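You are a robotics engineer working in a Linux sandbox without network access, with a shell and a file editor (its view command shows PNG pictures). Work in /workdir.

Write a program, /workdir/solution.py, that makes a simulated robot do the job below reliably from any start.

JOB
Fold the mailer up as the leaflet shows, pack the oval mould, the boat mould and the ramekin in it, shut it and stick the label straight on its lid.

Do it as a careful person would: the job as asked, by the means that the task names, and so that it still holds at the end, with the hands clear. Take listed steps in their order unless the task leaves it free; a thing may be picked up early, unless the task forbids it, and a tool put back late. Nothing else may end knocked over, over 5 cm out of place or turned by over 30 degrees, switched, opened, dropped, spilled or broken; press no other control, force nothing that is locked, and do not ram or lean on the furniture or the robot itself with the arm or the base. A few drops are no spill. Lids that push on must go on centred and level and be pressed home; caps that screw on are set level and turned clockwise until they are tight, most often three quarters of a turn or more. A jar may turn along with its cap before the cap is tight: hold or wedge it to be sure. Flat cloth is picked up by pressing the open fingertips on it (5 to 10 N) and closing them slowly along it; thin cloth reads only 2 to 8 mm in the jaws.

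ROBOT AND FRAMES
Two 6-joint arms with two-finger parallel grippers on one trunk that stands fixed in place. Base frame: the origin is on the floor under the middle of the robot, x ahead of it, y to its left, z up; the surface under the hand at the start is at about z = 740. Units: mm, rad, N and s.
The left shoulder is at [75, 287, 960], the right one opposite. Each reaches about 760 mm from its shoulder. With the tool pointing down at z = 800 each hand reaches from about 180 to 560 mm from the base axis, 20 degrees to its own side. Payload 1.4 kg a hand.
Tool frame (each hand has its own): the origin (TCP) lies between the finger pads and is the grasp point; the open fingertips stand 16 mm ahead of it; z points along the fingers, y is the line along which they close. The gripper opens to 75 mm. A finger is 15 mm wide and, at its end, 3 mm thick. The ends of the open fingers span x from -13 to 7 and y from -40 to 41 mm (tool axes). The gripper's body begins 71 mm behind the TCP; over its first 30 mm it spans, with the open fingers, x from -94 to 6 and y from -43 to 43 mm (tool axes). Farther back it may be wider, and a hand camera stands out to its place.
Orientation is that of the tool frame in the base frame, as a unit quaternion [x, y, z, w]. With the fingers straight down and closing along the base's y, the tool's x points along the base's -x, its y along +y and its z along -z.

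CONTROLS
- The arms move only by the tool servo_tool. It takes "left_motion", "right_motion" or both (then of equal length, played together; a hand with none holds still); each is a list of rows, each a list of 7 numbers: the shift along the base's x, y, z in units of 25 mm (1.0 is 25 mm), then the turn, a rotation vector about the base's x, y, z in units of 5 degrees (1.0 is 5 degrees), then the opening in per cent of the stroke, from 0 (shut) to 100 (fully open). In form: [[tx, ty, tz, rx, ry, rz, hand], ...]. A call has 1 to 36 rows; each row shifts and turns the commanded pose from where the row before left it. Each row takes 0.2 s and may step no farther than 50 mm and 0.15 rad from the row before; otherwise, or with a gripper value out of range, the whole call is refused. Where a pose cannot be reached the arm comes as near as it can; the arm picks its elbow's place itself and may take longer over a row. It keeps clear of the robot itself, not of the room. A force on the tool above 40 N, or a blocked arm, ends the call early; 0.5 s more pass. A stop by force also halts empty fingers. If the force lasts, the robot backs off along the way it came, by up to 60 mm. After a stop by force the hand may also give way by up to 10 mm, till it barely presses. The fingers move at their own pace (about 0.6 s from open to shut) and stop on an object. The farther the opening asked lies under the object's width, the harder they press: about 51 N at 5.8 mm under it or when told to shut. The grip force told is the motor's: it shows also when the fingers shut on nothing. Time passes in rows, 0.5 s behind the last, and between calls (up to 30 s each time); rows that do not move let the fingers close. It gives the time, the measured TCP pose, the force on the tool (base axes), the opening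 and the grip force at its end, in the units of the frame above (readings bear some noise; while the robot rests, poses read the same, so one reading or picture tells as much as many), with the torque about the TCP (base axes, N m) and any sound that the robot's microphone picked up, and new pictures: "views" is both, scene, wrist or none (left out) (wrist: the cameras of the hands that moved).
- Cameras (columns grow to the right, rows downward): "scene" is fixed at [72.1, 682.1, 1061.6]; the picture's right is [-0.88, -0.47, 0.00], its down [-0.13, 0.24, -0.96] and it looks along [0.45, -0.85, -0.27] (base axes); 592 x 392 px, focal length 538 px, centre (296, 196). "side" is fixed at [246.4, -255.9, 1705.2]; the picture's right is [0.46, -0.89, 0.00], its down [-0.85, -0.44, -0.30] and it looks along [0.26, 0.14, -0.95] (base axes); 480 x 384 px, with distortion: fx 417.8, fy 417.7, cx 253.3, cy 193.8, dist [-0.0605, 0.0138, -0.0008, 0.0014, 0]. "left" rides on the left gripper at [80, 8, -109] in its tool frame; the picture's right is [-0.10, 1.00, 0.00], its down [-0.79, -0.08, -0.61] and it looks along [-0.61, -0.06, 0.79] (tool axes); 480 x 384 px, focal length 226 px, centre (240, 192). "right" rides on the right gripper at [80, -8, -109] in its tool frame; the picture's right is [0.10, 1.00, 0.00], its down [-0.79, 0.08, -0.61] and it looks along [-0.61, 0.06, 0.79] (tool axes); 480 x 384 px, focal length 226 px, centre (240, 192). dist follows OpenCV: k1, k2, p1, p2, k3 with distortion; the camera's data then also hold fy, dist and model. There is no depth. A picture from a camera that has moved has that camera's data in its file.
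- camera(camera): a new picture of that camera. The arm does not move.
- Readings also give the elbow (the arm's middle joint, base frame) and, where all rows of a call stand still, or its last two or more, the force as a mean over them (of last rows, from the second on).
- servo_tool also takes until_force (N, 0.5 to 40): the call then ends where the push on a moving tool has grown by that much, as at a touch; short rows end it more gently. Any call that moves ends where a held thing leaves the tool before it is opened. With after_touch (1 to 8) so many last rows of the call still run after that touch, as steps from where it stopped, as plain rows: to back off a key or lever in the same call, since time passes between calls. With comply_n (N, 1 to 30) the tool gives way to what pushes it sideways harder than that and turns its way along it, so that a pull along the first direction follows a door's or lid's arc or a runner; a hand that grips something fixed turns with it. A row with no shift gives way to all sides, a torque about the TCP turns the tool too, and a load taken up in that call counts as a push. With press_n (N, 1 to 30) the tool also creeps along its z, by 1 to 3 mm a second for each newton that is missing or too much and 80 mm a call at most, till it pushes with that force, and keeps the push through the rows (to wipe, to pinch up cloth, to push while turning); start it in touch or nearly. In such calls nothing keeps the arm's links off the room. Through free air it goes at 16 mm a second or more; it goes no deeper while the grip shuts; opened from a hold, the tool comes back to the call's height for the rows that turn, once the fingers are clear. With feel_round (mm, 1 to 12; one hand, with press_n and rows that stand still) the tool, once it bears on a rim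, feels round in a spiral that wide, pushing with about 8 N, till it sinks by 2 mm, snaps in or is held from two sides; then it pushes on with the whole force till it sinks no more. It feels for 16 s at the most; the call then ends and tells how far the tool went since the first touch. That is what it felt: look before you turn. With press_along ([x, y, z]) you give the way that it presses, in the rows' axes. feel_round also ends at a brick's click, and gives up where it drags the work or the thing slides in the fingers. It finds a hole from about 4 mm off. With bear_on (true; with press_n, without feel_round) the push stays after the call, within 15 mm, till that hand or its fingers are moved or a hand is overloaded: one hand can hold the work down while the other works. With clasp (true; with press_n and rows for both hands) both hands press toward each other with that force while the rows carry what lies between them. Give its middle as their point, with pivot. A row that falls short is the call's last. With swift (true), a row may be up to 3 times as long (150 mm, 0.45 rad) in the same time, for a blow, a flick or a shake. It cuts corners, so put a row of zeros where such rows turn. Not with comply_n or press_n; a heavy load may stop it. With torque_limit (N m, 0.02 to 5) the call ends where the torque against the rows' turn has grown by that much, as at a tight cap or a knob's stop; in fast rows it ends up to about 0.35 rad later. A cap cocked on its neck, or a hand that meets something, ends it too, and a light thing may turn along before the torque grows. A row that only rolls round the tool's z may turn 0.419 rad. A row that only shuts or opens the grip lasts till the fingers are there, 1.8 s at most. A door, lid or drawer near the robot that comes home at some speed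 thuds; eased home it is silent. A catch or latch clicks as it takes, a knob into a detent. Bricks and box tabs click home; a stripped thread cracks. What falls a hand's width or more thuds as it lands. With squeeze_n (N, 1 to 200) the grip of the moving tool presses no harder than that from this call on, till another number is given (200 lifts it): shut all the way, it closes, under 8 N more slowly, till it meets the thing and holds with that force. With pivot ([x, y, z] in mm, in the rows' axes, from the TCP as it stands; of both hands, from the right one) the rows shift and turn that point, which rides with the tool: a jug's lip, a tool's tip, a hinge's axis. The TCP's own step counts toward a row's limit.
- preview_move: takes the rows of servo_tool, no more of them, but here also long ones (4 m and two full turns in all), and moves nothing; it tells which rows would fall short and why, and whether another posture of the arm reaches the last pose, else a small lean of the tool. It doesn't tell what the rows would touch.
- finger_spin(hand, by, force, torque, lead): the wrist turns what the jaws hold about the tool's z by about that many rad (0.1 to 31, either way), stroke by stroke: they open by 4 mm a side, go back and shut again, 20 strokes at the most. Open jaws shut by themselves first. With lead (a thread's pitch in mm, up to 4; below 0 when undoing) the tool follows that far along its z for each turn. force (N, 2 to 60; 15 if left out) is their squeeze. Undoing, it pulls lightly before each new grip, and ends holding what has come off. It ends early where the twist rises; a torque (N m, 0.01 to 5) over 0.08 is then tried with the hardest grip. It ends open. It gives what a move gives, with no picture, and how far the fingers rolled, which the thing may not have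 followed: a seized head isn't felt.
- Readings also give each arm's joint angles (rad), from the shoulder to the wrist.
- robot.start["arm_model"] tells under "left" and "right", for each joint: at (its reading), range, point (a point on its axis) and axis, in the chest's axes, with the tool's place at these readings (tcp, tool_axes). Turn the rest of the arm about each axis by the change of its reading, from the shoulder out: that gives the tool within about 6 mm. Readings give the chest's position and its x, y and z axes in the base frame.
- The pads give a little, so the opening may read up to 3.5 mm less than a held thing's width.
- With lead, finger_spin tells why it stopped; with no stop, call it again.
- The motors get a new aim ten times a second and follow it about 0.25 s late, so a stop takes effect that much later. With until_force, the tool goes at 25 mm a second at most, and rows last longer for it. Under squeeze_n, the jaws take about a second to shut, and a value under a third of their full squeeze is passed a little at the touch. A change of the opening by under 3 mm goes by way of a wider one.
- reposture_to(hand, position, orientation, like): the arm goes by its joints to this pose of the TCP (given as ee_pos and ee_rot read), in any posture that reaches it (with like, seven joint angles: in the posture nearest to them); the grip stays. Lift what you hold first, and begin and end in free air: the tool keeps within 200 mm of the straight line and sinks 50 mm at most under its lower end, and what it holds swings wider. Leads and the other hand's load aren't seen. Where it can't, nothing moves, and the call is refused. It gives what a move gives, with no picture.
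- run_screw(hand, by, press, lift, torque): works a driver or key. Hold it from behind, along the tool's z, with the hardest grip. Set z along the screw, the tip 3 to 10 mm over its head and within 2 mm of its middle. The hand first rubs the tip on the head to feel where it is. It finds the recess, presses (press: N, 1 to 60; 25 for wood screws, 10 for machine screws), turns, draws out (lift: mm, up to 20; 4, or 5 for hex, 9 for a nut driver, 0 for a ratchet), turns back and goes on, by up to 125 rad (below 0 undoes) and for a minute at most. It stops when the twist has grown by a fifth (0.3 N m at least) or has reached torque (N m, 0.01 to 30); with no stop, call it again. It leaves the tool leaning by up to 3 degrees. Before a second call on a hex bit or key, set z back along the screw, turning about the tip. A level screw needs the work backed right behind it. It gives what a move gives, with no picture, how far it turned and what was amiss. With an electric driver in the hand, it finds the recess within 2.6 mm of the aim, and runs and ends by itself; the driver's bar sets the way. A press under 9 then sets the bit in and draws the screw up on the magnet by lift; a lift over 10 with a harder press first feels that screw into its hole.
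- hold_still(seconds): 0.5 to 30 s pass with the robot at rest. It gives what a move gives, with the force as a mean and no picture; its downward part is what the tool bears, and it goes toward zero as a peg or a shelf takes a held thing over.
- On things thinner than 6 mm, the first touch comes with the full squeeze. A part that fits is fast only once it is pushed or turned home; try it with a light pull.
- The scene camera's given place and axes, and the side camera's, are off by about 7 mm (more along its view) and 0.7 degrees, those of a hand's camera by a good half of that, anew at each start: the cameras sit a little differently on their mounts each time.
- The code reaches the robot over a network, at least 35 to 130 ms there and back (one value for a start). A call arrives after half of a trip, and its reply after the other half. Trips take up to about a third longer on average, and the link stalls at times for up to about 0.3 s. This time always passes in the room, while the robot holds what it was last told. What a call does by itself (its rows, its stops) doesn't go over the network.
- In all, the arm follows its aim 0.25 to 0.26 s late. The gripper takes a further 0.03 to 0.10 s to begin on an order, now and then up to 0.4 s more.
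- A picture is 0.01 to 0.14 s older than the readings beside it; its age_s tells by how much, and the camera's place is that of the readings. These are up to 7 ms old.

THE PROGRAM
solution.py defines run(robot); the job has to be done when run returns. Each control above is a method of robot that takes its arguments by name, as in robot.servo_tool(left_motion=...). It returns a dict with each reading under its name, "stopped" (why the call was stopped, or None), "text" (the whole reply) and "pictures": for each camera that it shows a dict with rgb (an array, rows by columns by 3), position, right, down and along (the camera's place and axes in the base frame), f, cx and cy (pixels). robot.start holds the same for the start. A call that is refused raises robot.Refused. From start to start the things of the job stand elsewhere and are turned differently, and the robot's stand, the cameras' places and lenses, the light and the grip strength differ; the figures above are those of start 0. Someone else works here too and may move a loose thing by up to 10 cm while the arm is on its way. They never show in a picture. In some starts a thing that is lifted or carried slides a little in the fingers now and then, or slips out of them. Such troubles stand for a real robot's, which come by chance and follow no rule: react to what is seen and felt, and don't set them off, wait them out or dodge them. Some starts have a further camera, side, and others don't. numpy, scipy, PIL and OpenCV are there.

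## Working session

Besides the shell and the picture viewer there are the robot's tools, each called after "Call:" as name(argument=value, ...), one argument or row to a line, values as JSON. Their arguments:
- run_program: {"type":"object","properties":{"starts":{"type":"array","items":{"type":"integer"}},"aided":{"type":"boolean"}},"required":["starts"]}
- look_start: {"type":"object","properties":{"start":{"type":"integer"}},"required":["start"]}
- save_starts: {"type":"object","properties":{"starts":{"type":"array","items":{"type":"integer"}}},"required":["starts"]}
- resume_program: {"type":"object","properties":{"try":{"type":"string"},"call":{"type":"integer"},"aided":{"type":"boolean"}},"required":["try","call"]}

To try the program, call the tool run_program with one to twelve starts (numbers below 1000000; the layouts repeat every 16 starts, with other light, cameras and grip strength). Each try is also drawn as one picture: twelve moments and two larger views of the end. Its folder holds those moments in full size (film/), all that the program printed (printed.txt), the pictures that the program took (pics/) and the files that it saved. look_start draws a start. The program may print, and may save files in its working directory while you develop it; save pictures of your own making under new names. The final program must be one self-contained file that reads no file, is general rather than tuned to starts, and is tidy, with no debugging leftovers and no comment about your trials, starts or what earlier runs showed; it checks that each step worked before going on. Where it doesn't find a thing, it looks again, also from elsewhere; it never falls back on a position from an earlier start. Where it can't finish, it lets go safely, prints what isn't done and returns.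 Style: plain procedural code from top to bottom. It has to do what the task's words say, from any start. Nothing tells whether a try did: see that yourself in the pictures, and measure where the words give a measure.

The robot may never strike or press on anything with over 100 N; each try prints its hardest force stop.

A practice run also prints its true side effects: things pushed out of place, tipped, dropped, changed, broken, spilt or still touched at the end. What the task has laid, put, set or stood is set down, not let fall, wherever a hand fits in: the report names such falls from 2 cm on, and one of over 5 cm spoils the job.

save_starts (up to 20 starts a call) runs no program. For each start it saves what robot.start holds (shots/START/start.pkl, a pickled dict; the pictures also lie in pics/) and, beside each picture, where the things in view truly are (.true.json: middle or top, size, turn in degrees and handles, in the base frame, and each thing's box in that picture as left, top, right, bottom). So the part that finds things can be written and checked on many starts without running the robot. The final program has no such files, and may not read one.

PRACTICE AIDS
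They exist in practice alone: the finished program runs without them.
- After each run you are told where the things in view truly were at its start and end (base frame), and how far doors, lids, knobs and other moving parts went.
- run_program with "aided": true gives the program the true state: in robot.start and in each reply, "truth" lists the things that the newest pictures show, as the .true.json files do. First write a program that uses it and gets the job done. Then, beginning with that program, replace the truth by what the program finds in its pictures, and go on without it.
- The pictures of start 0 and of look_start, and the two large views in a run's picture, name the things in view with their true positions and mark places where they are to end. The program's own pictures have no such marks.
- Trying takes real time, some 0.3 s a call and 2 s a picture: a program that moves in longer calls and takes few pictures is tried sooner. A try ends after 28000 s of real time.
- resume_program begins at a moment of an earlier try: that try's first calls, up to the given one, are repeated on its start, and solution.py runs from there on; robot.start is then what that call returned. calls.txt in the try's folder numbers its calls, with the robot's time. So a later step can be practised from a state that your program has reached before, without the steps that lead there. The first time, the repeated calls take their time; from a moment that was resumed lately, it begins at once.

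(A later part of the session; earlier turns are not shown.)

```bash
cd /workdir; for s in 18 22 25; do echo == $s; awk '/MARK wingR/{f=1} f' runs/098_start$s/out.txt | grep -v 'swing\|creep\|File\|\^\^\|^    ' | cut -c1-210; done; echo == 097_0;  awk '/MARK wingR/{f=1} f' runs/097_start0/out.txt | grep -v 'swing\|creep\|File\|\^\^\|^    ' | cut -c1-210 | head -42
```

```text
== 18
545 MARK wingR
546 MARK _fold_wings
550 obs left 0.61 moved [-2.7  7.4] 1.2 err [-2.4  3. ] -0.5  outerR~79 topR~79
554 strip [-1.  84.4 61. ] lid=-2 @[421.0, -4.0, 741.0] -2 t0
555 strip [-4.3 85.6 55.8] [0.1, 2.6, 25.6]  @[421.0, -4.0, 741.0] -2 t0
559 obs right 0.57 moved [ 1.8 -5.9] -0.1 err [-0.6 -2.9] -0.7 
560 MARK strip
565 pinch [ 51.4  26.2 170.6] 2.3 flap=0.0 lid=-2.1 back~91.3 Lwing=93.4 Rwing=92.9  @[421.0, -4.0, 742.0] -2 t0
566 (-15, 55) [ 66.2  26.9 166. ] 2.3 flap=47.5 lid=-2.7 back~91.3 Lwing=93.4 Rwing=92.9 flap=48 @[421.0, -4.0, 742.0] -2 t0
567 (-35, 114) [ 98.   25.3 148.3] 2.3 flap=110.3 lid=-23.2 back~91.3 Lwing=93.4 Rwing=92.9 flap=110 lid=-23 @[421.0, -4.0, 741.0] -2 t0
568 back [ 56.2  26.5 166.5] 2.3 flap=57.8 lid=1.0 back~91.3 Lwing=93.4 Rwing=92.9 flap=58 lid=1 @[421.0, -4.0, 741.0] -2 t0
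569 off [  8.   51.1 209.5] 30.0 flap=58.5 lid~1.0 back=84.2 Lwing=93.4 Rwing=92.9 back=84 @[421.0, -4.0, 741.0] -2 t0
574 obs right 0.57 moved [-1.1 -0.8] 0.0 err [-1.8 -2.7] -0.6  flap=56 topL~79
575 MARK flap
577 at [ 92.2  23.5 137.7] [ 17.5  23.4 137.6] 74.7 flap=58.5 lid=-4.4 back~84.2 Lwing=93.4 Rwing=92.9 [-4.8 91.5 56.3] lid=-4 @[421.0, -5.0, 741.0] -2 t0
578 on [ 48.6  25.9 137. ] [-25.7  25.7 144.9] 74.8 flap=58.4 lid=1.0 back~84.2 Lwing=93.4 Rwing=92.9 [-5.  92.6 55.2] lid=1 @[421.0, -5.0, 741.0] -2 t0
579 tip [ 21.4  24.  137.4] [ 28.8  27.4 134.6] N 1.5 lag 5.8 lid=14 @[419.0, -6.0, 742.0] -3 t0
580 tip [ 21.4  24.  137.4] [ 25.6  28.6 133.6] N 2.1 lag 2.4  @[418.0, -6.0, 741.0] -4 t0
581 tip [ -2.8  24.  123.3] [  4.5  28.1 124.1] N 2.3 lag 6.0 lid=33 @[417.0, -6.0, 741.0] -4 t0
582 tip [ -2.8  24.  123.3] [  1.7  28.  122.7] N 3.0 lag 3.0 lid=36 @[417.0, -6.0, 741.0] -5 t0
583 tip [ -2.8  24.  123.3] [ -2.1  27.3 121.7] N 3.4 lag -0.6 lid=39 @[417.0, -6.0, 741.0] -5 t0
583 3.286950513734284 [ -2.1  27.3 121.7] [-73.1  26.8 145.5] 74.8 flap=58.3 lid=39.1 back~84.2 Lwing=93.4 Rwing=92.9 [-5.8 93.1 53.7]  @[417.0, -6.0, 741.0] -5 t0
584 [ -2.8  24.  123.3] [-12.3  25.1 118.7] [-57.8  25.4 135.4] 48.5 flap=58.3 lid=45.6 back~84.2 Lwing=93.4 Rwing=92.9 [-5.8 93.1 53.7] lid=46 @[417.0, -6.0, 741.0] -5 t0
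585 [ -2.8  24.  123.3] [-11.1  27.1 117. ] [-58.5  26.9 124.1] 48.0 flap=58.6 lid=46.6 back~84.2 Lwing=93.4 Rwing=92.9 [-5.8 93.1 53.7]  @[417.0, -6.0, 741.0] -5 t0
586 [ -2.1  24.  120.3] [-15.   27.8 111.5] [-60.9  27.7 110.9] 45.9 flap=66.8 lid=51.7 back~84.2 Lwing=93.4 Rwing=92.9 [-5.8 93.1 53.7] flap=67 lid=52 @[417.0, -6.0, 741.0] -5 t0
587 [ -2.1  24.  116.3] [-16.1  27.3 105.3] [-58.6  27.8  96.7] 43.4 flap=82.5 lid=56.2 back~84.2 Lwing=93.4 Rwing=92.9 [-5.8 93.1 53.7] flap=82 lid=56 @[417.0, -6.0, 741.0] -5 t0
588 [ -1.8  24.  110.4] [-20.1  28.4  94.4] [-60.2  29.4  80.7] 42.4 flap=84.9 lid=65.2 back~84.2 Lwing=93.4 Rwing=92.9 [-5.8 93.1 53.7] flap=85 lid=65 @[417.0, -6.0, 741.0] -5 t0
589 [ -2.8  24.  104.6] [-24.9  28.9  81. ] [-60.3  30.3  64.5] 39.1 flap=83.1 lid=76.9 back~84.2 Lwing=93.4 Rwing=92.9 [-5.4 93.  53.8] flap=83 lid=77 @[417.0, -6.0, 741.0] -5 t0
590 [-8.6 24.  96.4] [-30.   23.4  78.8] [-60.   24.9  58.7] 36.1 flap=81.8 lid=79.4 back~84.2 Lwing=93.4 Rwing=92.9 [-5.4 93.  53.8] front=91 lid=79 @[417.0, -7.0, 741.0] -5 t0
591 [-13.7  24.   89. ] [-17.6  32.4  73.4] [-45.1  33.   48.1] 37.4 flap=67.0 lid=84.1 back~84.2 Lwing=93.4 Rwing=92.9 [-19.3 116.7   9.4] flap=67 lid=84 @[438.0, -12.0, 741.0] 0 t0
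592 [-13.5  24.   81. ] [-28.   25.7  70.6] [-65.2  26.8  56.5] 39.8 flap=52.1 lid=85.9 back~84.2 Lwing=93.4 Rwing~92.9 [-19.4 116.5   9.2] flap=52 lid=86 @[438.0, -12.0, 741.0] 0 t0
593 [-15.1  24.   70.2] [-27.6  23.   69.2] [-81.   23.8  63.4] 53.7 flap=42.7 lid=86.5 back~84.2 Lwing=93.4 Rwing~92.9 [-19.3 116.7   9. ] flap=43 @[441.0, -11.0, 741.0] 0 t0
594 [-16.  24.  57.] [-10.8  15.7  67.2] [-70.8  16.5  60.8] 60.4 flap=40.6 lid=86.6 back~84.2 Lwing=93.4 Rwing~92.9 [-19.3 116.7   9. ] flap=41 @[443.0, -10.0, 741.0] 0 t0
595 [] [-12.2 128.  169.5] [-51.8 128.3 162.8] 40.1 flap=45.8 lid~86.6 back~84.2 Lwing=93.3 Rwing=92.8 [-19.2 117.    8.8] flap=46 @[441.0, -12.0, 741.0] 0 t0
601 obs right 0.52 moved [20.2 -6.1] 2.6 err [-2.  -2.7] 0.0  lid=70 flap=-60 wingL=-25 wingR=90 back=65 bearR~81
602 Traceback (most recent call last):
RuntimeError: the lid is not shut

602 MARK end
602 END real 1523 cpu 68 sim 1086.1
== 22
593 MARK wingR
594 MARK _fold_wings
598 obs left 0.6 moved [-0.4  7.9] 1.6 err [-1.7  4. ] 0.1  outerR~80 topR~79
603 strip [-0.5 85.  59.3]  @[411.0, -30.0, 741.0] 1 t0
604 strip [-4.8 87.8 52.8] [1.9, 2.2, 26.7]  @[411.0, -30.0, 741.0] 1 t0
609 obs right 0.56 moved [-0.4 -5.2] -0.2 err [-2.1 -1.2] -0.1 
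610 MARK strip
614 pinch [ 53.5  26.2 171.4] 2.3 flap=0.3 lid=-2.2 back~91.3 Lwing=92.2 Rwing=92.8 lid=-2 @[411.0, -30.0, 741.0] 1 t0
615 (-15, 55) [ 67.9  27.3 167. ] 2.3 flap=49.2 lid=-4.0 back~91.3 Lwing=92.2 Rwing=92.8 flap=49 lid=-4 @[411.0, -30.0, 741.0] 1 t0
616 (-35, 114) [ 97.8  26.6 147.8] 2.3 flap=111.2 lid=-24.6 back~91.3 Lwing=92.2 Rwing=92.8 flap=111 lid=-25 @[412.0, -30.0, 741.0] 1 t0
617 back [ 57.9  27.  168. ] 2.3 flap=59.1 lid=-0.8 back~91.3 Lwing=92.2 Rwing=92.8 flap=59 lid=-1 @[412.0, -30.0, 742.0] 1 t0
618 off [  7.8  49.9 205.5] 29.7 flap=58.9 lid~-0.8 back=84.9 Lwing=92.2 Rwing=92.8 back=85 @[412.0, -31.0, 741.0] 1 t0
623 obs right 0.58 moved [ 0.4 -2.1] 0.2 err [-2.7 -2.3] 0.1  flap=58
624 MARK flap
626 at [ 92.   24.8 135.5] [ 17.1  24.7 136. ] 74.9 flap=58.9 lid=-6.3 back~84.9 Lwing=92.2 Rwing=92.8 [-4.5 95.9 51.8] lid=-6 @[412.0, -31.0, 741.0] 1 t0
627 on [ 49.3  24.5 139.4] [-25.2  24.4 147.2] 74.9 flap=58.8 lid=0.9 back~84.9 Lwing=92.2 Rwing=92.8 [-4.1 95.8 51.9] lid=1 @[412.0, -31.0, 742.0] 1 t0
628 tip [ 21.4  24.  137.4] [ 28.9  25.8 136.5] N 1.5 lag 6.5 lid=16 @[411.0, -31.0, 741.0] 1 t0
629 tip [ 21.4  24.  137.4] [ 15.   25.9 134.6] N 2.2 lag -7.0 lid=6 @[386.0, -30.0, 741.0] -5 t0
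630 tip [ -2.8  24.  123.3] [ -7.6  26.3 122.5] N 1.4 lag -4.1 lid=4 @[363.0, -27.0, 741.0] -11 t0
631 tip [ -2.8  24.  123.3] [ -7.2  26.2 122.2] N 0.9 lag -4.0  @[362.0, -27.0, 741.0] -11 t0
631 0.4094243455446258 [ -7.2  26.2 122.2] [-77.8  26.  147.2] 74.9 flap=58.5 lid=3.7 back~84.9 Lwing=92.1 Rwing=92.6 [-19.7 120.7   6.3]  @[362.0, -27.0, 741.0] -11 t0
632 [ -2.8  24.  123.3] [ -7.5  22.6 120.4] [-55.8  23.  137.4] 51.2 flap=78.7 lid=-2.6 back~84.9 Lwing=92.1 Rwing=92.6 [-19.3 120.6   6.9] flap=79 lid=-3 @[309.0, -24.0, 762.0] -4 t21
633 [ -2.8  24.  123.3] [ -2.7  23.7 123.8] [-52.7  23.6 129.6] 50.4 flap=81.7 lid=-0.9 back~84.9 Lwing=92.1 Rwing=92.6 [-19.6 120.9   6.8] flap=82 lid=-1 @[330.0, -22.0, 753.0] -4 t13
634 [ -2.1  24.  120.3] [  4.6  24.5 124.3] [-45.7  24.1 119.9] 50.5 flap=92.8 lid=-0.2 back~84.9 Lwing=92.1 Rwing=92.6 [-19.8 120.5   6.8] flap=93 @[333.0, -22.0, 754.0] -5 t13
635 [ -2.1  24.  116.3] [ 12.2  26.4 126.2] [-35.5  25.5 111.7] 49.9 flap=105.0 lid=0.7 back=91.3 Lwing~92.1 Rwing=88.8 [-19.8 120.5   6.8] Rwing=89 back=91 flap=105 lid=1 @[334.0, -22.0, 755.0] -5 t14
636 [ -1.8  24.  110.4] [ 17.7  26.4 127.3] [-26.5  25.3 104.2] 49.8 flap=114.8 lid=5.0 back=91.3 Lwing~92.1 Rwing=77.9 [-19.9 120.9   6.5] Rwing=78 flap=115 lid=5 @[335.0, -22.0, 757.0] -5 t17
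637 [ -2.8  24.  104.6] [ 22.8  26.1 128.9] [-16.9  24.6  99.6] 49.3 flap=120.8 lid=14.3 back=91.3 Lwing~92.1 Rwing=72.9 [-19.9 120.9   6.5] Rwing=73 flap=121 lid=14 @[338.0, -22.0, 762.0] -5 t23
638 [-8.6 24.  96.4] [ 20.3  23.5 132.9] [-13.8  21.   97.8] 49.1 flap=121.2 lid=25.9 back~91.3 Lwing~92.1 Rwing=73.9 [-19.7 121.1   6.3] Rinner=84 Rtop=95 lid=26 @[344.0, -19.0, 766.0] -5 t26
639 [-13.7  24.   89. ] [ 15.1  18.9 140.3] [-13.6  15.9 100.4] 49.3 flap=121.1 lid=25.9 back~91.3 Lwing~92.1 Rwing=74.0 [-19.7 121.1   6.3]  @[355.0, -13.0, 761.0] -4 t17
640 [-13.5  24.   81. ] [ 21.4   8.2 128.4] [-20.2   6.4 101.7] 49.5 flap=108.9 lid=17.3 back~91.3 Lwing=92.1 Rwing=74.1 [-19.4 121.1   6.5] flap=109 lid=17 @[355.0, -12.0, 757.0] -3 t18
641 [-15.1  24.   70.2] [-10.9  22.   75.2] [-64.3  22.3  65.6] 54.2 flap~108.9 lid=11.2 back~91.3 Lwing~92.1 Rwing=73.3 [-19.6 120.6   6.4] lid=11 @[353.0, -8.0, 742.0] 0 t0
642 [-16.  24.  57.] [-1.1 21.8 71. ] [-60.1  21.4  62.4] 59.6 flap~108.9 lid~11.2 back~91.3 Lwing~92.1 Rwing=73.3 [-19.6 120.7   6.3]  @[355.0, -8.0, 752.0] 0 t11
643 [] [-13.4 127.  170.6] [-53.  127.3 163.9] 40.1 flap~108.9 lid=7.7 back=91.3 Lwing=92.0 Rwing=73.2 [-19.8 120.7   6.6] lid=8 @[352.0, -12.0, 741.0] 0 t0
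649 obs right 0.46 moved [-55.4   1.7] -6.0 err [-0.8 -3.8] 0.1  lid=25 flap=90 wingL=91 wingR=90 back=81
651 Traceback (most recent call last):
RuntimeError: the lid is not shut

651 MARK end
651 END real 1597 cpu 88 sim 1109.2
== 25
578 MARK wingR
579 MARK _fold_wings
583 obs left 0.56 moved [2.8 6.2] -1.3 err [-2.7  6. ] 0.4  topR~73
590 strip [-25.7 103.8  22.1]  @[412.0, -43.0, 741.0] -2 t0
591 strip [-44.7 120.   -4.5] [3.2, -0.7, 9.5]  @[412.0, -43.0, 741.0] -2 t0
595 obs right 0.56 moved [ -3.4 -16.5] -0.9 err [ -5.9 -10.5] -0.5  outerL~70
596 MARK strip
603 pinch [ 58.3  22.3 174. ] 1.8 flap=-0.0 lid=2.2 back~88.6 Lwing=94.8 Rwing=92.5 lid=2 @[412.0, -43.0, 742.0] -3 t0
604 (-15, 55) [ 65.5  25.3 166. ] 1.8 flap=44.8 lid=5.2 back~88.6 Lwing=94.8 Rwing=92.5 flap=45 lid=5 @[416.0, -43.0, 750.0] -3 t9
605 (-35, 114) [100.1  19.5 154.2] 2.2 flap=77.9 lid=7.7 back~88.6 Lwing=94.8 Rwing=92.5 flap=78 lid=8 @[486.0, -42.0, 742.0] -2 t1
606 back [ 61.5  18.6 177.4] 2.2 flap=35.8 lid=5.9 back~88.6 Lwing=94.8 Rwing=92.5 flap=36 lid=6 @[482.0, -39.0, 752.0] -2 t11
607 off [  4.1  54.2 202.4] 29.9 flap=39.1 lid=3.0 back~88.6 Lwing~94.8 Rwing=92.4 flap=39 lid=3 @[445.0, -45.0, 741.0] -13 t0
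612 obs right 0.52 moved [30.2 -1.3] -10.0 err [ -6.5 -12.7] 0.5  flap=58 outerL~76
614 MARK flap
620 at [ 98.8  15.9 152.3] [ 24.   16.  149.8] 74.8 flap=40.0 lid=11.7 back~88.6 Lwing~94.8 Rwing=92.4 [-97.  121.9  -5. ] lid=12 @[436.0, -39.0, 741.0] -16 t0
621 on [ 39.6  25.5 141.7] [-34.6  26.  151.3] 74.8 flap=39.9 lid=13.1 back~88.6 Lwing=94.7 Rwing=92.3 [-97.1 121.6  -4.8]  @[390.0, -27.0, 741.0] -29 t0
622 tip [ 21.4  24.  137.4] [  3.8  29.9 131.2] N 1.5 lag -18.6  @[369.0, -16.0, 742.0] -39 t0
623 tip [ -2.8  24.  123.3] [-10.2  24.4 119.9] N 0.1 lag -7.7 lid=19 @[369.0, -16.0, 742.0] -40 t0
624 tip [ -2.8  24.  123.3] [-10.3  24.3 120. ] N 0.1 lag -7.8  @[369.0, -17.0, 742.0] -40 t0
624 0.1 [-10.3  24.3 120. ] [-80.1  24.5 146.9] 74.8 flap=39.9 lid=19.4 back~88.6 Lwing~94.7 Rwing=92.3 [-97.1 121.6  -4.8]  @[369.0, -17.0, 742.0] -40 t0
625 [ -2.8  24.  123.3] [-13.8  26.2 114.2] [-58.8  27.  131.4] 48.2 flap=39.5 lid=7.3 back=91.3 Lwing~94.7 Rwing=92.3 [-97.  121.9  -5. ] back=91 lid=7 @[363.0, -11.0, 741.0] -43 t0
626 [ -2.8  24.  123.3] [  0.4  30.  117.3] [-47.6  29.5 121.3] 48.2 flap=39.5 lid=7.3 back=91.3 Lwing~94.7 Rwing=92.3 [-97.1 121.6  -4.8]  @[363.0, -11.0, 741.0] -43 t0
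627 [ -2.1  24.  120.3] [  2.9  31.3 113.7] [-42.9  31.  108.5] 46.1 flap=39.5 lid=7.3 back=91.3 Lwing~94.7 Rwing=92.3 [-96.7 121.6  -4.8]  @[363.0, -11.0, 741.0] -43 t0
628 [ -2.1  24.  116.3] [  6.9  31.5 112. ] [-34.   30.9  99. ] 42.9 flap=39.5 lid=7.3 back=91.3 Lwing~94.7 Rwing=92.3 [-96.7 121.6  -4.8]  @[363.0, -11.0, 741.0] -43 t0
629 [ -1.8  24.  110.4] [ 10.9  33.5 109.8] [-24.5  32.8  91.5] 39.9 flap=39.5 lid=8.3 back=91.3 Lwing~94.7 Rwing=92.2 [-96.7 121.6  -4.8]  @[363.0, -11.0, 742.0] -43 t0
630 [ -2.8  24.  104.6] [ 13.1  30.5 101.6] [-16.2  29.6  81.6] 35.5 flap=39.4 lid=17.0 back=91.3 Lwing~94.7 Rwing=92.2 [-96.2 121.8  -4.3] lid=17 @[363.0, -11.0, 741.0] -44 t0
631 [-8.6 24.  96.4] [ 11.9  22.6 108.7] [-13.5  20.6  84.2] 35.4 flap~39.4 lid=26.7 back=91.3 Lwing=94.7 Rwing=92.2 [-96.2 121.8  -4.3] lid=27 @[363.0, -11.0, 741.0] -44 t0
632 [-13.7  24.   89. ] [-0.1 30.7 88.7] [-24.4  29.5  61.1] 36.8 flap~39.4 lid=46.2 back=91.3 Lwing=94.7 Rwing=92.2 [-96.2 121.8  -4.3] lid=46 @[362.0, -11.0, 742.0] -44 t1
633 [-13.5  24.   81. ] [-17.1  27.6  73.6] [-54.1  28.3  57.8] 40.2 flap~39.4 lid=23.3 back=91.3 Lwing=94.6 Rwing=92.2 [-96.2 121.8  -4.3] lid=23 @[343.0, 0.0, 741.0] -58 t0
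634 [-15.1  24.   70.2] [-33.5  40.2  41.4] [-87.4  40.6  37.7] 54.0 flap~39.4 lid=23.3 back=91.3 Lwing~94.6 Rwing=92.2 [-96.2 121.8  -4.3]  @[343.0, 0.0, 741.0] -58 t0
635 [-16.  24.  57.] [-52.4  63.1   8. ] [-112.1   61.5   12.6] 59.9 flap~39.4 lid~23.3 back=91.3 Lwing~94.6 Rwing~92.2 [-96.2 121.8  -4.3]  @[343.0, 1.0, 741.0] -59 t0
636 [] [-15.8 133.4 168.5] [-55.  133.9 162.1] 39.7 flap~39.4 lid=23.1 back=91.3 Lwing=94.6 Rwing~92.2 [-96.2 121.8  -4.3]  @[343.0, 1.0, 741.0] -59 t0
648 obs right 0.1 moved [-17.2   4. ] -10.9 err [24.1 54. ] 61.6  lid=20 flap=-5 wingL=-60 wingR=90 back=98 back~98
648 Traceback (most recent call last):
RuntimeError: the mailer is not to be seen

648 MARK end
648 END real 1560 cpu 81 sim None
== 097_0
533 MARK wingR
534 MARK _fold_wings
538 obs left 0.62 moved [-1.6  8.3] 2.9 err [0.8 2.4] 0.5  outerR~79 topR~79
543 strip [-0.7 81.5 61.5]  @[401.0, 5.0, 741.0] 2 t0
544 strip [-4.8 83.6 55.5] [0.6, 1.1, 26.3] Linner=85 Ltop=94 @[401.0, 5.0, 741.0] 2 t0
549 obs right 0.52 moved [-2.6 -5.5] -0.2 err [-1.8 -2.2] 0.2 
550 MARK strip
554 pinch [ 51.5  23.  173.7] 2.0 flap=0.1 lid=-1.4 back~91.3 Lwing=92.4 Rwing=92.4  @[401.0, 4.0, 741.0] 2 t0
555 (-15, 55) [ 66.2  24.3 167. ] 2.0 flap=50.1 lid=-6.5 back~91.3 Lwing=92.4 Rwing=92.4 flap=50 lid=-6 @[401.0, 4.0, 742.0] 2 t0
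556 (-35, 114) [ 96.2  23.1 148.1] 2.0 flap=112.4 lid=-27.2 back~91.3 Lwing=92.4 Rwing=92.4 flap=112 lid=-27 @[401.0, 4.0, 742.0] 2 t0
557 back [ 56.   24.6 166.6] 2.0 flap=60.2 lid=-2.3 back~91.3 Lwing=92.4 Rwing=92.4 flap=60 lid=-2 @[401.0, 4.0, 742.0] 2 t0
558 off [  8.8  51.7 210.2] 29.8 flap=59.4 lid~-2.3 back=85.0 Lwing=92.4 Rwing=92.3 back=85 @[401.0, 4.0, 741.0] 2 t0
563 obs right 0.58 moved [ 0.4 -1.5] -0.3 err [-1.4 -3.7] -0.0  flap=58
564 MARK flap
567 at [ 93.1  22.8 135. ] [ 18.5  22.8 135.5] 74.6 flap=59.4 lid=-7.6 back~85.1 Lwing=92.4 Rwing=92.3 [-3.1 90.  56.7] lid=-8 @[401.0, 4.0, 741.0] 2 t0
568 on [ 50.9  27.1 137.8] [-23.5  26.9 145.5] 74.8 flap=59.3 lid=-1.1 back~85.1 Lwing=92.4 Rwing=92.3 [-3.1 89.9 56.7] lid=-1 @[401.0, 4.0, 741.0] 2 t0
569 tip [ 21.4  24.  137.4] [ 26.4  28.2 133.2] N 1.5 lag 3.0 lid=17 @[401.0, 4.0, 741.0] 2 t0
570 tip [ -2.8  24.  123.3] [  5.2  28.7 123.5] N 1.8 lag 6.1 lid=34 @[400.0, 3.0, 741.0] 2 t0
571 tip [ -2.8  24.  123.3] [ -0.1  28.4 121.2] N 2.5 lag 0.7 lid=39 @[400.0, 3.0, 741.0] 1 t0
572 tip [ -2.8  24.  123.3] [ -0.6  28.2 120.9] N 2.6 lag 0.1  @[400.0, 3.0, 741.0] 1 t0
572 2.6020057817300484 [ -0.6  28.2 120.9] [-71.8  27.9 143.7] 74.8 flap=59.3 lid=39.9 back~85.1 Lwing=92.4 Rwing=92.3 [-3.1 89.9 56.7]  @[400.0, 3.0, 741.0] 1 t0
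573 [ -2.8  24.  123.3] [ -9.6  24.1 120.2] [-54.9  24.3 136.1] 48.0 flap=59.2 lid=45.1 back~85.1 Lwing=92.4 Rwing=92.3 [-3.1 89.9 56.7] lid=45 @[400.0, 3.0, 741.0] 1 t0
574 [ -2.8  24.  123.3] [ -6.9  26.  118.8] [-54.5  26.  125.1] 48.0 flap=60.8 lid=44.8 back~85.1 Lwing=92.3 Rwing=92.3 [-2.7 89.8 56.8]  @[400.0, 3.0, 741.0] 1 t0
575 [ -2.1  24.  120.3] [ -9.5  25.9 114.6] [-55.7  25.9 113. ] 46.2 flap=73.5 lid=47.8 back~85.1 Lwing=92.3 Rwing=92.3 [-2.9 89.6 57.1] flap=74 lid=48 @[400.0, 3.0, 741.0] 1 t0
576 [ -2.1  24.  116.3] [-10.3  26.1 108.1] [-52.4  26.3  98.7] 43.1 flap=89.8 lid=52.1 back~85.1 Lwing=92.3 Rwing=92.3 [-2.9 89.6 57.1] flap=90 lid=52 @[400.0, 3.0, 741.0] 1 t0
577 [ -1.8  24.  110.4] [-14.2  26.1 100.4] [-49.9  26.6  87.1] 38.1 flap=100.3 lid=58.9 back~85.1 Lwing=92.3 Rwing=92.3 [-3.2 89.7 56.4] flap=100 lid=59 @[400.0, 3.0, 741.0] 1 t0
578 STOP stopped in row 4 (right hand): the held thing left the tool; the comma
579 [ -2.8  24.  104.6] [-14.6  27.5  90.5] [-46.4  28.2  74. ] 35.9 flap=111.0 lid=66.3 back~85.1 Lwing=92.3 Rwing=92.3 [-3.9 89.7 54.6] flap=111 lid=66 @[401.0, 3.0, 741.0] 2 t0
580 [-8.6 24.  96.4] [-19.1  27.6  85.3] [-48.1  28.2  64.3] 35.8 flap=109.1 lid=72.7 back~85.1 Lwing=92.3 Rwing=92.3 [-3.8 89.7 54.6] flap=109 lid=73 @[401.0, 3.0, 741.0] 2 t0
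581 [-13.7  24.   89. ] [-15.6  25.8  87.7] [-42.1  25.7  61.8] 37.1 flap=118.6 lid=71.3 back~85.1 Lwing=92.3 Rwing=92.3 [-4.1 89.7 54.3] flap=119 @[401.0, 3.0, 741.0] 2 t0
582 [-13.5  24.   81. ] [-16.7  25.6  76. ] [-53.6  25.8  61.1] 39.8 flap=96.6 lid=79.1 back~85.1 Lwing=92.3 Rwing=92.3 [-4.1 89.7 54.4] Lfear=91 flap=97 front=85 lid=79 @[401.0, 3.0, 741.0] 2 t0
583 [-15.1  24.   70.2] [-6.5 25.  71.1] [-59.7  24.8  61.4] 54.1 flap=95.4 lid=81.2 back~85.1 Lwing=92.3 Rwing=92.3 [-4.7 88.1 54.7] lid=81 @[398.0, 2.0, 741.0] 0 t0
584 [-16.  24.  57.] [-2.  24.7 64.8] [-61.2  23.7  57.7] 59.6 flap=91.3 lid=87.4 back~85.1 Lwing=92.3 Rwing=92.3 [-4.3 88.1 54.7] flap=91 lid=87 @[396.0, 1.0, 741.0] -1 t0
585 [] [ -9.6 127.4 173.5] [-49.4 127.9 166.7] 40.4 flap=91.3 lid=87.4 back=90.9 Lwing=92.3 Rwing~92.3 [-5.  87.5 54.5] back=91 @[395.0, 1.0, 741.0] -2 t0
591 obs right 0.59 moved [-6.8 -2.6] -3.1 err [-1.9 -3.6] -0.1  lid=89 flap=90 wingL=91 wingR=90 back=84
592 MARK shut
592 MARK _shut_lid
599 refit [-3.   0.4  2.8] -0.11249103521999229
602 NEAR right {'feeder': -3}
603 NEAR right {'feeder': -3}
607 taken [  72.5 -373.8  139. ] yaw 10 40 [855.0, 903.0] tip [  54.  -373.2  159.5] [-29.  197.1 124.3] [395.   1.]
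609 MARK label
```

View /workdir/runs/098_start18/film.png

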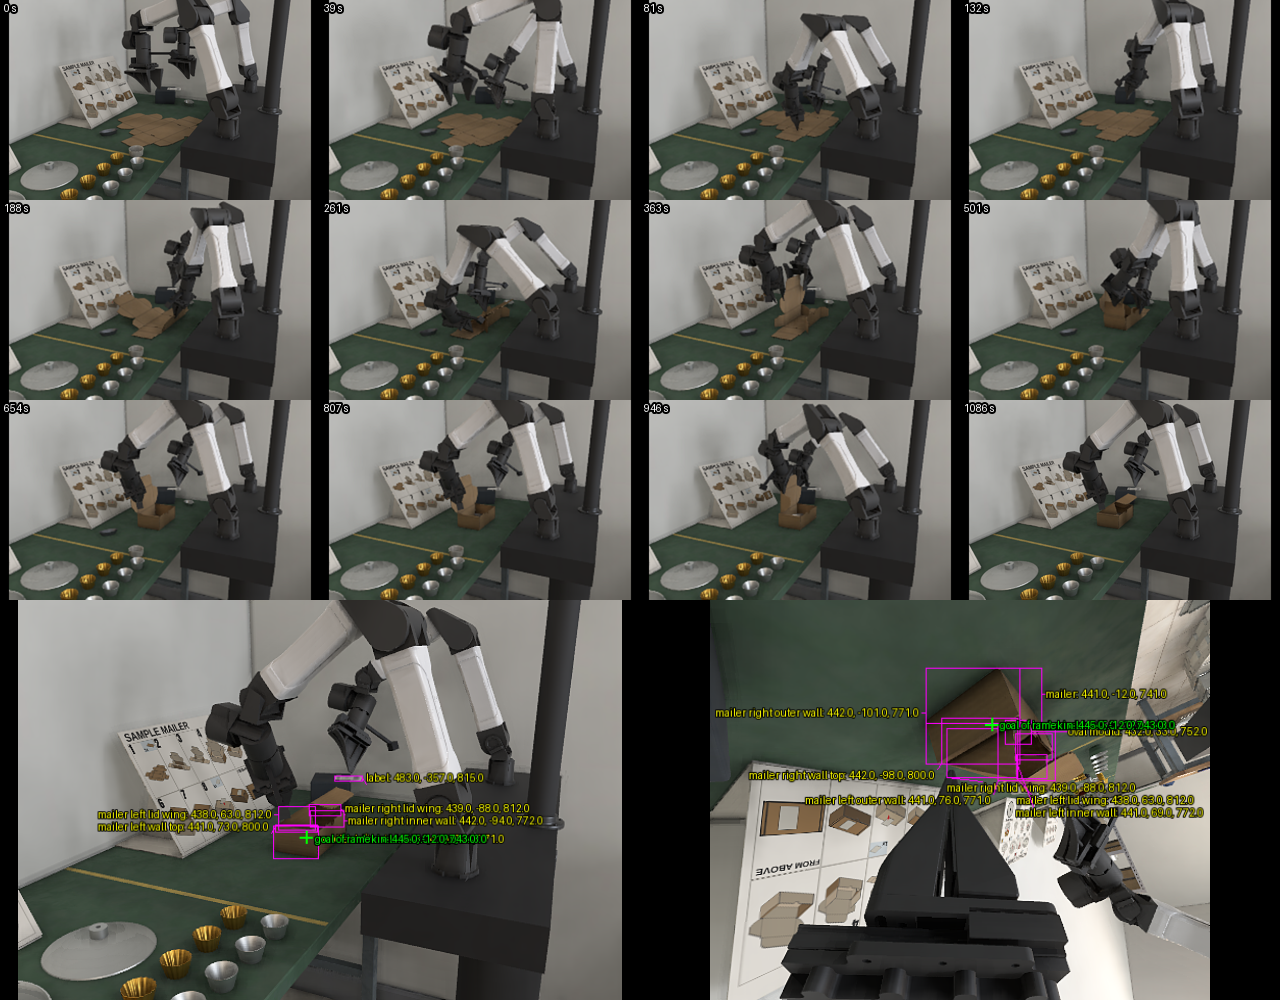

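```bash
cd /workdir; for s in 18 20 22 23 25 31; do echo == $s; grep -n 'NOTE\|STOP\|UNREACH\|CLIP\|NEAR\|MARK' runs/098_start$s/out.txt | cut -d: -f2- | cut -c1-95 | awk '{k=$2 $3; if(k==p && $2!="MARK"){c++} else {if(c)print "   (+" c " more)"; c=0; print} p=k}' | grep -v 'MARK [a-z]' ; done
```

```text
== 18
36 MARK _prepare
94 MARK _prefold
127 NEAR right {'leaflet': 4}
146 MARK _fold_walls
247 MARK _fold_ears
255 STOP stopped in row 1 (left hand): the held thing left the tool; the commanded pose is now 
297 STOP stopped in row 8 (right hand): the held thing left the tool; the commanded pose is now
   (+1 more)
331 MARK _fold_sides
482 MARK _pack_moulds
546 MARK _fold_wings
== 20
80 MARK _prepare
131 NOTE left row 2 (row 2: the arm would meet the other arm; short by 24.0 mm and 0.035 rad)
   (+14 more)
198 MARK _prefold
257 MARK _fold_walls
366 MARK _fold_ears
== 22
75 MARK _prepare
141 MARK _prefold
171 NEAR right {'leaflet': 3}
   (+1 more)
191 MARK _fold_walls
297 MARK _fold_ears
340 STOP stopped in row 8 (right hand): the held thing left the tool; the commanded pose is now
351 MARK _fold_sides
528 MARK _pack_moulds
594 MARK _fold_wings
== 23
89 MARK _prepare
138 MARK _prefold
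185 STOP stopped in row 2 (right hand): the arm was blocked; the commanded pose is now the meas
   (+1 more)
195 MARK _fold_walls
311 MARK _fold_ears
318 STOP stopped in row 8 (left hand): the held thing left the tool; the commanded pose is now 
== 25
80 MARK _prepare
128 NOTE left row 6 (row 6: the arm would meet the other arm; short by 4.0 mm and 0.0 rad)
   (+5 more)
144 MARK _prefold
185 STOP stopped in row 2 (right hand): the arm was blocked; the commanded pose is now the meas
   (+2 more)
197 MARK _fold_walls
316 MARK _fold_ears
323 STOP stopped in row 8 (left hand): the held thing left the tool; the commanded pose is now 
   (+1 more)
362 STOP stopped in row 8 (right hand): the held thing left the tool; the commanded pose is now
375 MARK _fold_sides
504 MARK _pack_moulds
579 MARK _fold_wings
== 31
74 MARK _prepare
112 NEAR left {'stand': -4}
113 NOTE left row 3 (row 3: the arm would meet the robot's body; short by 6.0 mm and 0.017 rad)
113 NEAR left {'stand': -4}
114 NOTE left row 1 (row 1: the arm would meet the robot's body; short by 15.0 mm and 0.035 rad
114 NEAR left {'stand': -4}
115 NOTE left row 1 (row 1: the arm would meet the robot's body; short by 16.0 mm and 0.035 rad
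115 NEAR left {'stand': -4}
116 NOTE left row 1 (row 1: the arm would meet the robot's body; short by 16.0 mm and 0.035 rad
116 NEAR left {'stand': -4}
117 NOTE left row 1 (row 1: the arm would meet the robot's body; short by 17.0 mm and 0.035 rad
117 NEAR left {'stand': -4}
118 NOTE left row 1 (row 1: the arm would meet the robot's body; short by 15.0 mm and 0.035 rad
118 NEAR left {'stand': -4}
119 NOTE left row 1 (row 1: the arm would meet the robot's body; short by 14.0 mm and 0.035 rad
119 NEAR left {'stand': -4}
120 NOTE left row 1 (row 1: the arm would meet the robot's body; short by 14.0 mm and 0.035 rad
120 NEAR left {'stand': -4}
121 NOTE left row 1 (row 1: the arm would meet the robot's body; short by 14.0 mm and 0.035 rad
121 NEAR left {'stand': -4}
122 NOTE left row 1 (row 1: the arm would meet the robot's body; short by 15.0 mm and 0.035 rad
122 NEAR left {'stand': -4}
123 NOTE left row 1 (row 1: the arm would meet the robot's body; short by 13.0 mm and 0.035 rad
123 NEAR left {'stand': -4}
124 NOTE left row 1 (row 1: the arm would meet the robot's body; short by 13.0 mm and 0.035 rad
124 NEAR left {'stand': -4}
125 NOTE left row 1 (row 1: the arm would meet the robot's body; short by 13.0 mm and 0.035 rad
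125 NEAR left {'stand': -4}
126 NOTE left row 1 (row 1: the arm would meet the robot's body; short by 13.0 mm and 0.035 rad
126 NEAR left {'stand': -4}
127 NOTE left row 1 (row 1: the arm would meet the robot's body; short by 13.0 mm and 0.035 rad
127 NEAR left {'stand': -4}
128 NOTE left row 1 (row 1: the arm would meet the robot's body; short by 13.0 mm and 0.035 rad
128 NEAR left {'stand': -4}
129 NOTE left row 1 (row 1: the arm would meet the robot's body; short by 13.0 mm and 0.035 rad
129 NEAR left {'stand': -4}
130 NOTE left row 1 (row 1: the arm would meet the robot's body; short by 13.0 mm and 0.035 rad
130 NEAR left {'stand': -4}
131 NOTE left row 1 (row 1: the arm would meet the robot's body; short by 13.0 mm and 0.035 rad
131 NEAR left {'stand': -4}
132 NOTE left row 1 (row 1: the arm would meet the robot's body; short by 13.0 mm and 0.035 rad
132 NEAR left {'stand': -4}
133 NOTE left row 1 (row 1: the arm would meet the robot's body; short by 11.0 mm and 0.017 rad
133 NEAR left {'stand': -4}
134 NOTE left row 1 (row 1: the arm would meet the robot's body; short by 16.0 mm and 0.017 rad
134 NEAR left {'stand': -4}
135 NOTE left row 1 (row 1: the arm would meet the robot's body; short by 25.0 mm and 0.052 rad
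135 NEAR left {'stand': -4}
136 NOTE left row 1 (row 1: the arm would meet the robot's body; short by 25.0 mm and 0.052 rad
136 NEAR left {'stand': -4}
137 NOTE left row 1 (row 1: the arm would meet the robot's body; short by 27.0 mm and 0.052 rad
137 NEAR left {'stand': -2}
   (+3 more)
141 NOTE left row 1 (row 1: the arm would meet the robot's body; short by 17.0 mm and 0.07 rad)
141 NEAR left {'stand': -4}
142 NOTE left row 1 (row 1: the arm would meet the robot's body; short by 21.0 mm and 0.052 rad
142 NEAR left {'stand': -4}
143 NOTE left row 1 (row 1: the arm would meet the robot's body; short by 26.0 mm and 0.052 rad
143 NEAR left {'stand': -4}
144 NOTE left row 1 (row 1: the arm would meet the robot's body; short by 27.0 mm and 0.052 rad
144 NEAR left {'stand': -4}
145 NOTE left row 1 (row 1: the arm would meet the robot's body; short by 27.0 mm and 0.052 rad
145 NEAR left {'stand': -4}
146 NOTE left row 1 (row 1: the arm would meet the robot's body; short by 26.0 mm and 0.052 rad
146 NEAR left {'stand': -4}
147 NOTE left row 1 (row 1: the arm would meet the robot's body; short by 26.0 mm and 0.052 rad
147 NEAR left {'stand': -4}
148 NOTE left row 1 (row 1: the arm would meet the robot's body; short by 25.0 mm and 0.052 rad
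148 NEAR left {'stand': -4}
149 NOTE left row 1 (row 1: the arm would meet the robot's body; short by 24.0 mm and 0.035 rad
149 NEAR left {'stand': -4}
150 NOTE left row 1 (row 1: the arm would meet the robot's body; short by 24.0 mm and 0.035 rad
150 NEAR left {'stand': -4}
151 NOTE left row 1 (row 1: the arm would meet the robot's body; short by 23.0 mm and 0.035 rad
151 NEAR left {'stand': -4}
152 NOTE left row 1 (row 1: the arm would meet the robot's body; short by 22.0 mm and 0.035 rad
152 NEAR left {'stand': -4}
153 NOTE left row 1 (row 1: the arm would meet the robot's body; short by 22.0 mm and 0.035 rad
153 NEAR left {'stand': -4}
154 NOTE left row 1 (row 1: the arm would meet the robot's body; short by 23.0 mm and 0.035 rad
154 NEAR left {'stand': -4}
155 NOTE left row 1 (row 1: the arm would meet the robot's body; short by 21.0 mm and 0.035 rad
155 NEAR left {'stand': -4}
156 NOTE left row 1 (row 1: the arm would meet the robot's body; short by 21.0 mm and 0.035 rad
156 NEAR left {'stand': -4}
157 NOTE left row 1 (row 1: the arm would meet the robot's body; short by 21.0 mm and 0.035 rad
157 NEAR left {'stand': -4}
158 NOTE left row 1 (row 1: the arm would meet the robot's body; short by 22.0 mm and 0.035 rad
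158 NEAR left {'stand': -4}
159 NOTE left row 1 (row 1: the arm would meet the robot's body; short by 21.0 mm and 0.035 rad
159 NEAR left {'stand': -4}
160 NOTE left row 1 (row 1: the arm would meet the robot's body; short by 21.0 mm and 0.035 rad
160 NEAR left {'stand': -4}
161 NOTE left row 1 (row 1: the arm would meet the robot's body; short by 11.0 mm and 0.017 rad
161 NEAR left {'stand': -4}
162 NOTE left row 1 (row 1: the arm would meet the robot's body; short by 17.0 mm and 0.017 rad
162 NEAR left {'stand': -4}
163 NOTE left row 1 (row 1: the arm would meet the robot's body; short by 27.0 mm and 0.052 rad
163 NEAR left {'stand': -4}
164 NOTE left row 1 (row 1: the arm would meet the robot's body; short by 26.0 mm and 0.052 rad
164 NEAR left {'stand': -4}
165 NOTE left row 1 (row 1: the arm would meet the robot's body; short by 25.0 mm and 0.052 rad
165 NEAR left {'stand': -2}
   (+2 more)
171 MARK _prefold
180 STOP stopped in row 2 (right hand): the force on the tool passed its limit at 40 N (the rea
207 NEAR right {'leaflet': 0}
   (+1 more)
226 MARK _fold_walls
298 NEAR left {'leaflet': 5}
   (+1 more)
311 UNREACH left 216 [523. 129. 774.]
```

```bash
cd /workdir; f(){ awk -v a=$2 -v b=$3 '$1>=a && $1<=b' runs/098_start$1/out.txt | grep -v 'NOTE\|NEAR' | cut -c1-170; }; echo == 31; f 31 74 112;  f 31 166 186; echo == 20; f 20 80 146; echo == 23; f 23 172 195; echo == 25; f 25 120 140; f 25 180 192
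```

```text
== 31
74 boat parked [288.7 117.8   8. ] yaw 85 tilt 0 [740.0, 757.0] 27.9
74 MARK clear
74 MARK _prepare
74 swing left [0, 0, 0] 57 [58, 84]
77 blank [  0.2 -72.6] 33.7
77 swing left [0, 0, 0] 82 [84, 156]
78 swing left [0, 0, 0] 37 [156, 52]
79 swing right [0, 0, 0] 44 [134, 59]
86 drag [ 5.   3.3 -0. ] [-3.2  1.5 -0. ] [1.8 2.5 0. ] [-2.3  2.   0. ]
87 drag [ 4.5  2.5 -0. ] [-2.2  1.1 -0. ] [2.3 2.8 0. ] [-2.7  2.2  0. ]
88 drag [ 4.2  2.6 -0. ] [-1.9  0.4 -0. ] [2.8 3.1 0. ] [-2.9  2.3  0. ]
89 drag [ 3.5  1.5 -0. ] [-1.4 -0.1 -0. ] [3.2 3.4 0. ] [-3.1  2.4  0. ]
90 swing right [0, 0, 0] 57 [55, 134]
91 swing left [0, 0, 0] 50 [59, 85]
94 blank [-5.6 -2.1] 5.6
94 swing left [0, 0, 0] 84 [85, 156]
95 swing left [0, 0, 0] 34 [156, 49]
96 swing right [0, 0, 0] 44 [134, 59]
100 drag [14.1  1.2 -0. ] [-4.5  0.4 -0. ] [2.7 0.4 0. ] [-2.1  0.6  0. ]
101 drag [10.1  0.  -0. ] [-3.8  0.1 -0. ] [3.8 0.5 0. ] [-2.5  0.7  0. ]
102 drag [ 9.5 -0.1 -0. ] [-3.1  0.6 -0. ] [4.6 0.5 0. ] [-2.8  0.7  0. ]
103 drag [-2.9 -0.9 -0. ] [-1.9 -0.3 -0. ] [5.3 0.5 0. ] [-3.1  0.7  0. ]
104 swing right [0, 0, 0] 63 [59, 134]
105 swing left [0, 0, 0] 56 [59, 86]
108 blank [-2.3 -1.3] 2.9
108 MARK straight
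108 swing left [0, 0, 0] 3 [86, 5]
109 swing right [0, 0, 0] 38 [134, 53]
166 touch [-105.2   22.5    5.6] front=-0.3 back=2.1 lid=0.4 back=2 front=-0 @[322.0, 31.0, 743.0] 2 t2
167 on [-83.4  23.3  80.1] front=6.0 back=27.3 lid=0.4 back=27 front=6 @[328.0, 31.0, 766.0] 2 t28
168 pinch [ -2.9  20.5 129.6] 2.9 front=5.5 back=65.3 lid=0.5 back=65 @[353.0, 32.0, 789.0] 2 t66
170 down [-54.6  18.4  45.8] front=61.8 back~60.1 lid~0.5 front=62 @[335.0, 31.0, 747.0] 2 t6
171 MARK pre
171 MARK _prefold
175 obs right 0.83 moved [11.2 -9.4] 2.0 err [ 2.9 -1.2] 0.9  front=67 back=22
180 STOP stopped in row 2 (right hand): the force on the tool passed its limit at 40 N (the reading
184 more 122 r 49 N 2.7 [-6.9, 4.1, 4.5] back=27 front=116 @[372.0, 27.0, 741.0] -5 t0
185 more 131 r 49 N 2.7 [-6.1, 1.7, 4.2] front=126 @[372.0, 27.0, 741.0] -5 t0
186 more 138 r 50 N 2.7 [-7.0, 2.9, 5.2] front=135 @[372.0, 27.0, 741.0] -5 t0
== 20
80 boat parked [112.9 243.    8. ] yaw 16 tilt 0 [740.0, 757.0] 28.9
80 MARK clear
80 MARK _prepare
80 swing left [0, 0, 0] 44 [45, 114]
83 blank [48.9 -7.5] 18.9
83 swing left [0, 0, 0] 113 [114, 156]
84 swing left [0, 0, 0] 44 [156, 59]
85 swing right [0, 0, 0] 44 [160, 59]
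91 drag [ 2.3 -1.7 -0. ] [-9.5  0.9 -0. ] [-1.8  2.   0. ] [-3.1  0.1  0. ]
92 drag [ 1.7 -2.2 -0. ] [-8.4  0.8 -0. ] [-1.6  1.9  0. ] [-3.8  0.2  0. ]
93 drag [ 1.8 -2.1 -0. ] [-4.8  0.5  0. ] [-1.5  1.7  0. ] [-4.5  0.2  0. ]
94 drag [ 2.5 -2.4 -0. ] [-3.8 -0.1 -0. ] [-1.3  1.5  0. ] [-4.9  0.3  0. ]
95 swing right [0, 0, 0] 67 [59, 160]
96 swing left [0, 0, 0] 56 [59, 114]
99 blank [ 3.2 -2.2] 4.1
99 swing left [0, 0, 0] 114 [114, 156]
100 swing left [0, 0, 0] 44 [156, 59]
101 swing right [0, 0, 0] 44 [160, 59]
109 drag [ 5.9 -0.6 -0. ] [-3.4  1.2 -0. ] [1.9 1.  0. ] [-2.5  0.4  0. ]
110 drag [ 5.3 -1.  -0. ] [-2.9  1.4 -0. ] [2.4 0.9 0. ] [-2.8  0.5  0. ]
111 drag [ 5.2 -0.9 -0. ] [-2.9  1.4 -0. ] [2.7 0.8 0. ] [-3.1  0.7  0. ]
112 drag [ 4.  -1.3 -0. ] [-1.9  1.  -0. ] [3.1 0.8 0. ] [-3.4  0.8  0. ]
113 swing right [0, 0, 0] 68 [59, 160]
114 swing left [0, 0, 0] 56 [59, 114]
117 blank [ 2.4 -1.6] 2.5
117 MARK straight
117 swing left [0, 0, 0] 49 [114, 64]
118 swing right [0, 0, 0] 38 [100, 53]
134 up [-104.4   31.2   -6.4] front=0.1 back=0.4 lid=0.1  @[389.0, 7.0, 742.0] 4 t0
145 touch [-105.1   29.    -3.8] front=0.1 back=0.3 lid=0.1  @[389.0, 7.0, 742.0] 4 t0
== 23
174 MARK front
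175 by [226.6  82.6  51.8]  @[387.0, 32.0, 742.0] -4 t0
176 lid [-62.   54.4 126.1] Ltop=2 lid=7 @[387.0, 32.0, 742.0] -4 t0
177 slid [-2.3 42.  47.5] Lbear=-7 back=141 front=86 lid=12 @[387.0, 32.0, 741.0] -4 t0
178 more [16.9 35.  30.4] [-5.5 42.7 42.9] N 7.5 lag 3.6 Lbear=-14 back=144 @[387.0, 32.0, 741.0] -4 t0
179 more [16.9 35.  30.4] [-6.7 42.6 41.7] N 8.6 lag 2.2 Lbear=-18 @[387.0, 32.0, 741.0] -4 t0
180 more [16.9 35.  30.4] [-6.7 43.  41.5] N 9.3 lag 2.1 Lbear=-21 back=146 lid=10 @[387.0, 32.0, 741.0] -4 t0
181 more [13.2 35.  25.3] [-7.9 42.9 40.2] N 12.5 lag 8.2 Lbear=-25 back=148 lid=7 @[387.0, 32.0, 741.0] -4 t0
182 more [13.2 35.  25.3] [-8.8 43.6 38.7] N 15.0 lag 6.7 Lbear=-28 front=84 lid=4 @[387.0, 32.0, 741.0] -4 t0
183 more [13.2 35.  25.3] [-8.7 43.4 38.5] N 17.1 lag 6.5 Lbear=-30 back=149 @[387.0, 32.0, 741.0] -4 t0
184 more [10.9 35.  21.1] [-12.   44.9  35.5] N 21.6 lag 9.0 Lbear=-35 front=80 lid=2 @[387.0, 32.0, 741.0] -4 t0
185 STOP stopped in row 2 (right hand): the arm was blocked; the commanded pose is now the measured
186 more [ 9.3 35.  17.5] [-9.8 41.8 39. ] N 26.5 lag 17.7 Lbear=-43 back=152 @[387.0, 32.0, 741.0] -4 t0
187 STOP stopped in row 4 (right hand): the force on the tool passed its limit at 40 N (the reading
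188 more [ 8.3 35.  14.5] [-10.4  41.4  37.5] N 26.5 lag 20.3 Rbear=-51 back=154 lid=-3 @[387.0, 32.0, 742.0] -4 t0
189 back Lbear=-25 Rbear=-25 lid=2 @[386.0, 31.0, 742.0] -4 t0
190 off  @[386.0, 31.0, 742.0] -4 t0
194 obs right 0.72 moved [-0.5 -5.3] -0.3 err [-1.  -3.3] 0.2  back=89 bearL=-35 bearR=-27
195 MARK back
195 MARK _fold_walls
== 25
129 up [-87.9  29.4  64.1] front=5.6 back=22.7 lid=0.2 Louter=2 back=23 front=6 @[404.0, -14.0, 762.0] 1 t23
137 touch [-99.5  27.7  -0.4] front=1.1 back=4.6 lid=0.2 back=5 front=1 @[400.0, -14.0, 746.0] 1 t5
140 on [-68.6  22.7  79.6] front=5.1 back=34.0 lid=0.3 back=34 front=5 @[408.0, -14.0, 771.0] 2 t34
180 more [16.9 35.  30.4] [-8.6 44.  44.8] N 9.3 lag 4.2 Lbear=-18 @[406.0, -44.0, 741.0] 1 t0
181 more [16.9 35.  30.4] [-9.4 44.1 44.4] N 10.9 lag 3.6 Lbear=-20 lid=11 @[406.0, -44.0, 741.0] 1 t0
182 more [13.2 35.  25.3] [-11.2  44.1  42.3] N 14.7 lag 9.3 Lbear=-24 back=147 front=84 lid=7 @[406.0, -44.0, 741.0] 1 t0
183 more [13.2 35.  25.3] [-11.7  43.5  41.6] N 18.1 lag 8.6 Lbear=-27 lid=6 @[406.0, -44.0, 741.0] 1 t0
184 more [13.2 35.  25.3] [-14.4  44.5  39.1] N 21.3 lag 5.7 Lbear=-30 back=149 front=80 @[406.0, -44.0, 741.0] 1 t0
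185 STOP stopped in row 2 (right hand): the arm was blocked; the commanded pose is now the measured
186 more [10.9 35.  21.1] [-12.   43.4  42.5] N 25.9 lag 15.5 Lbear=-37 @[406.0, -44.0, 742.0] 1 t0
187 STOP stopped in row 5 (right hand): the force on the tool passed its limit at 40 N (the reading
188 more [ 9.3 35.  17.5] [-12.6  42.8  42. ] N 26.5 lag 20.2 Lbear=-42 back=151 lid=2 @[406.0, -44.0, 742.0] 1 t0
189 STOP stopped in row 5 (right hand): the force on the tool passed its limit at 41 N (the reading
190 more [ 8.3 35.  14.5] [-13.3  43.   40.7] N 26.5 lag 23.0 Lbear=-49 back=153 lid=-1 @[406.0, -44.0, 742.0] 1 t0
191 back Lbear=-24 lid=3 @[405.0, -44.0, 742.0] 1 t0
192 off Rbear=-24 @[405.0, -44.0, 742.0] 1 t0
```

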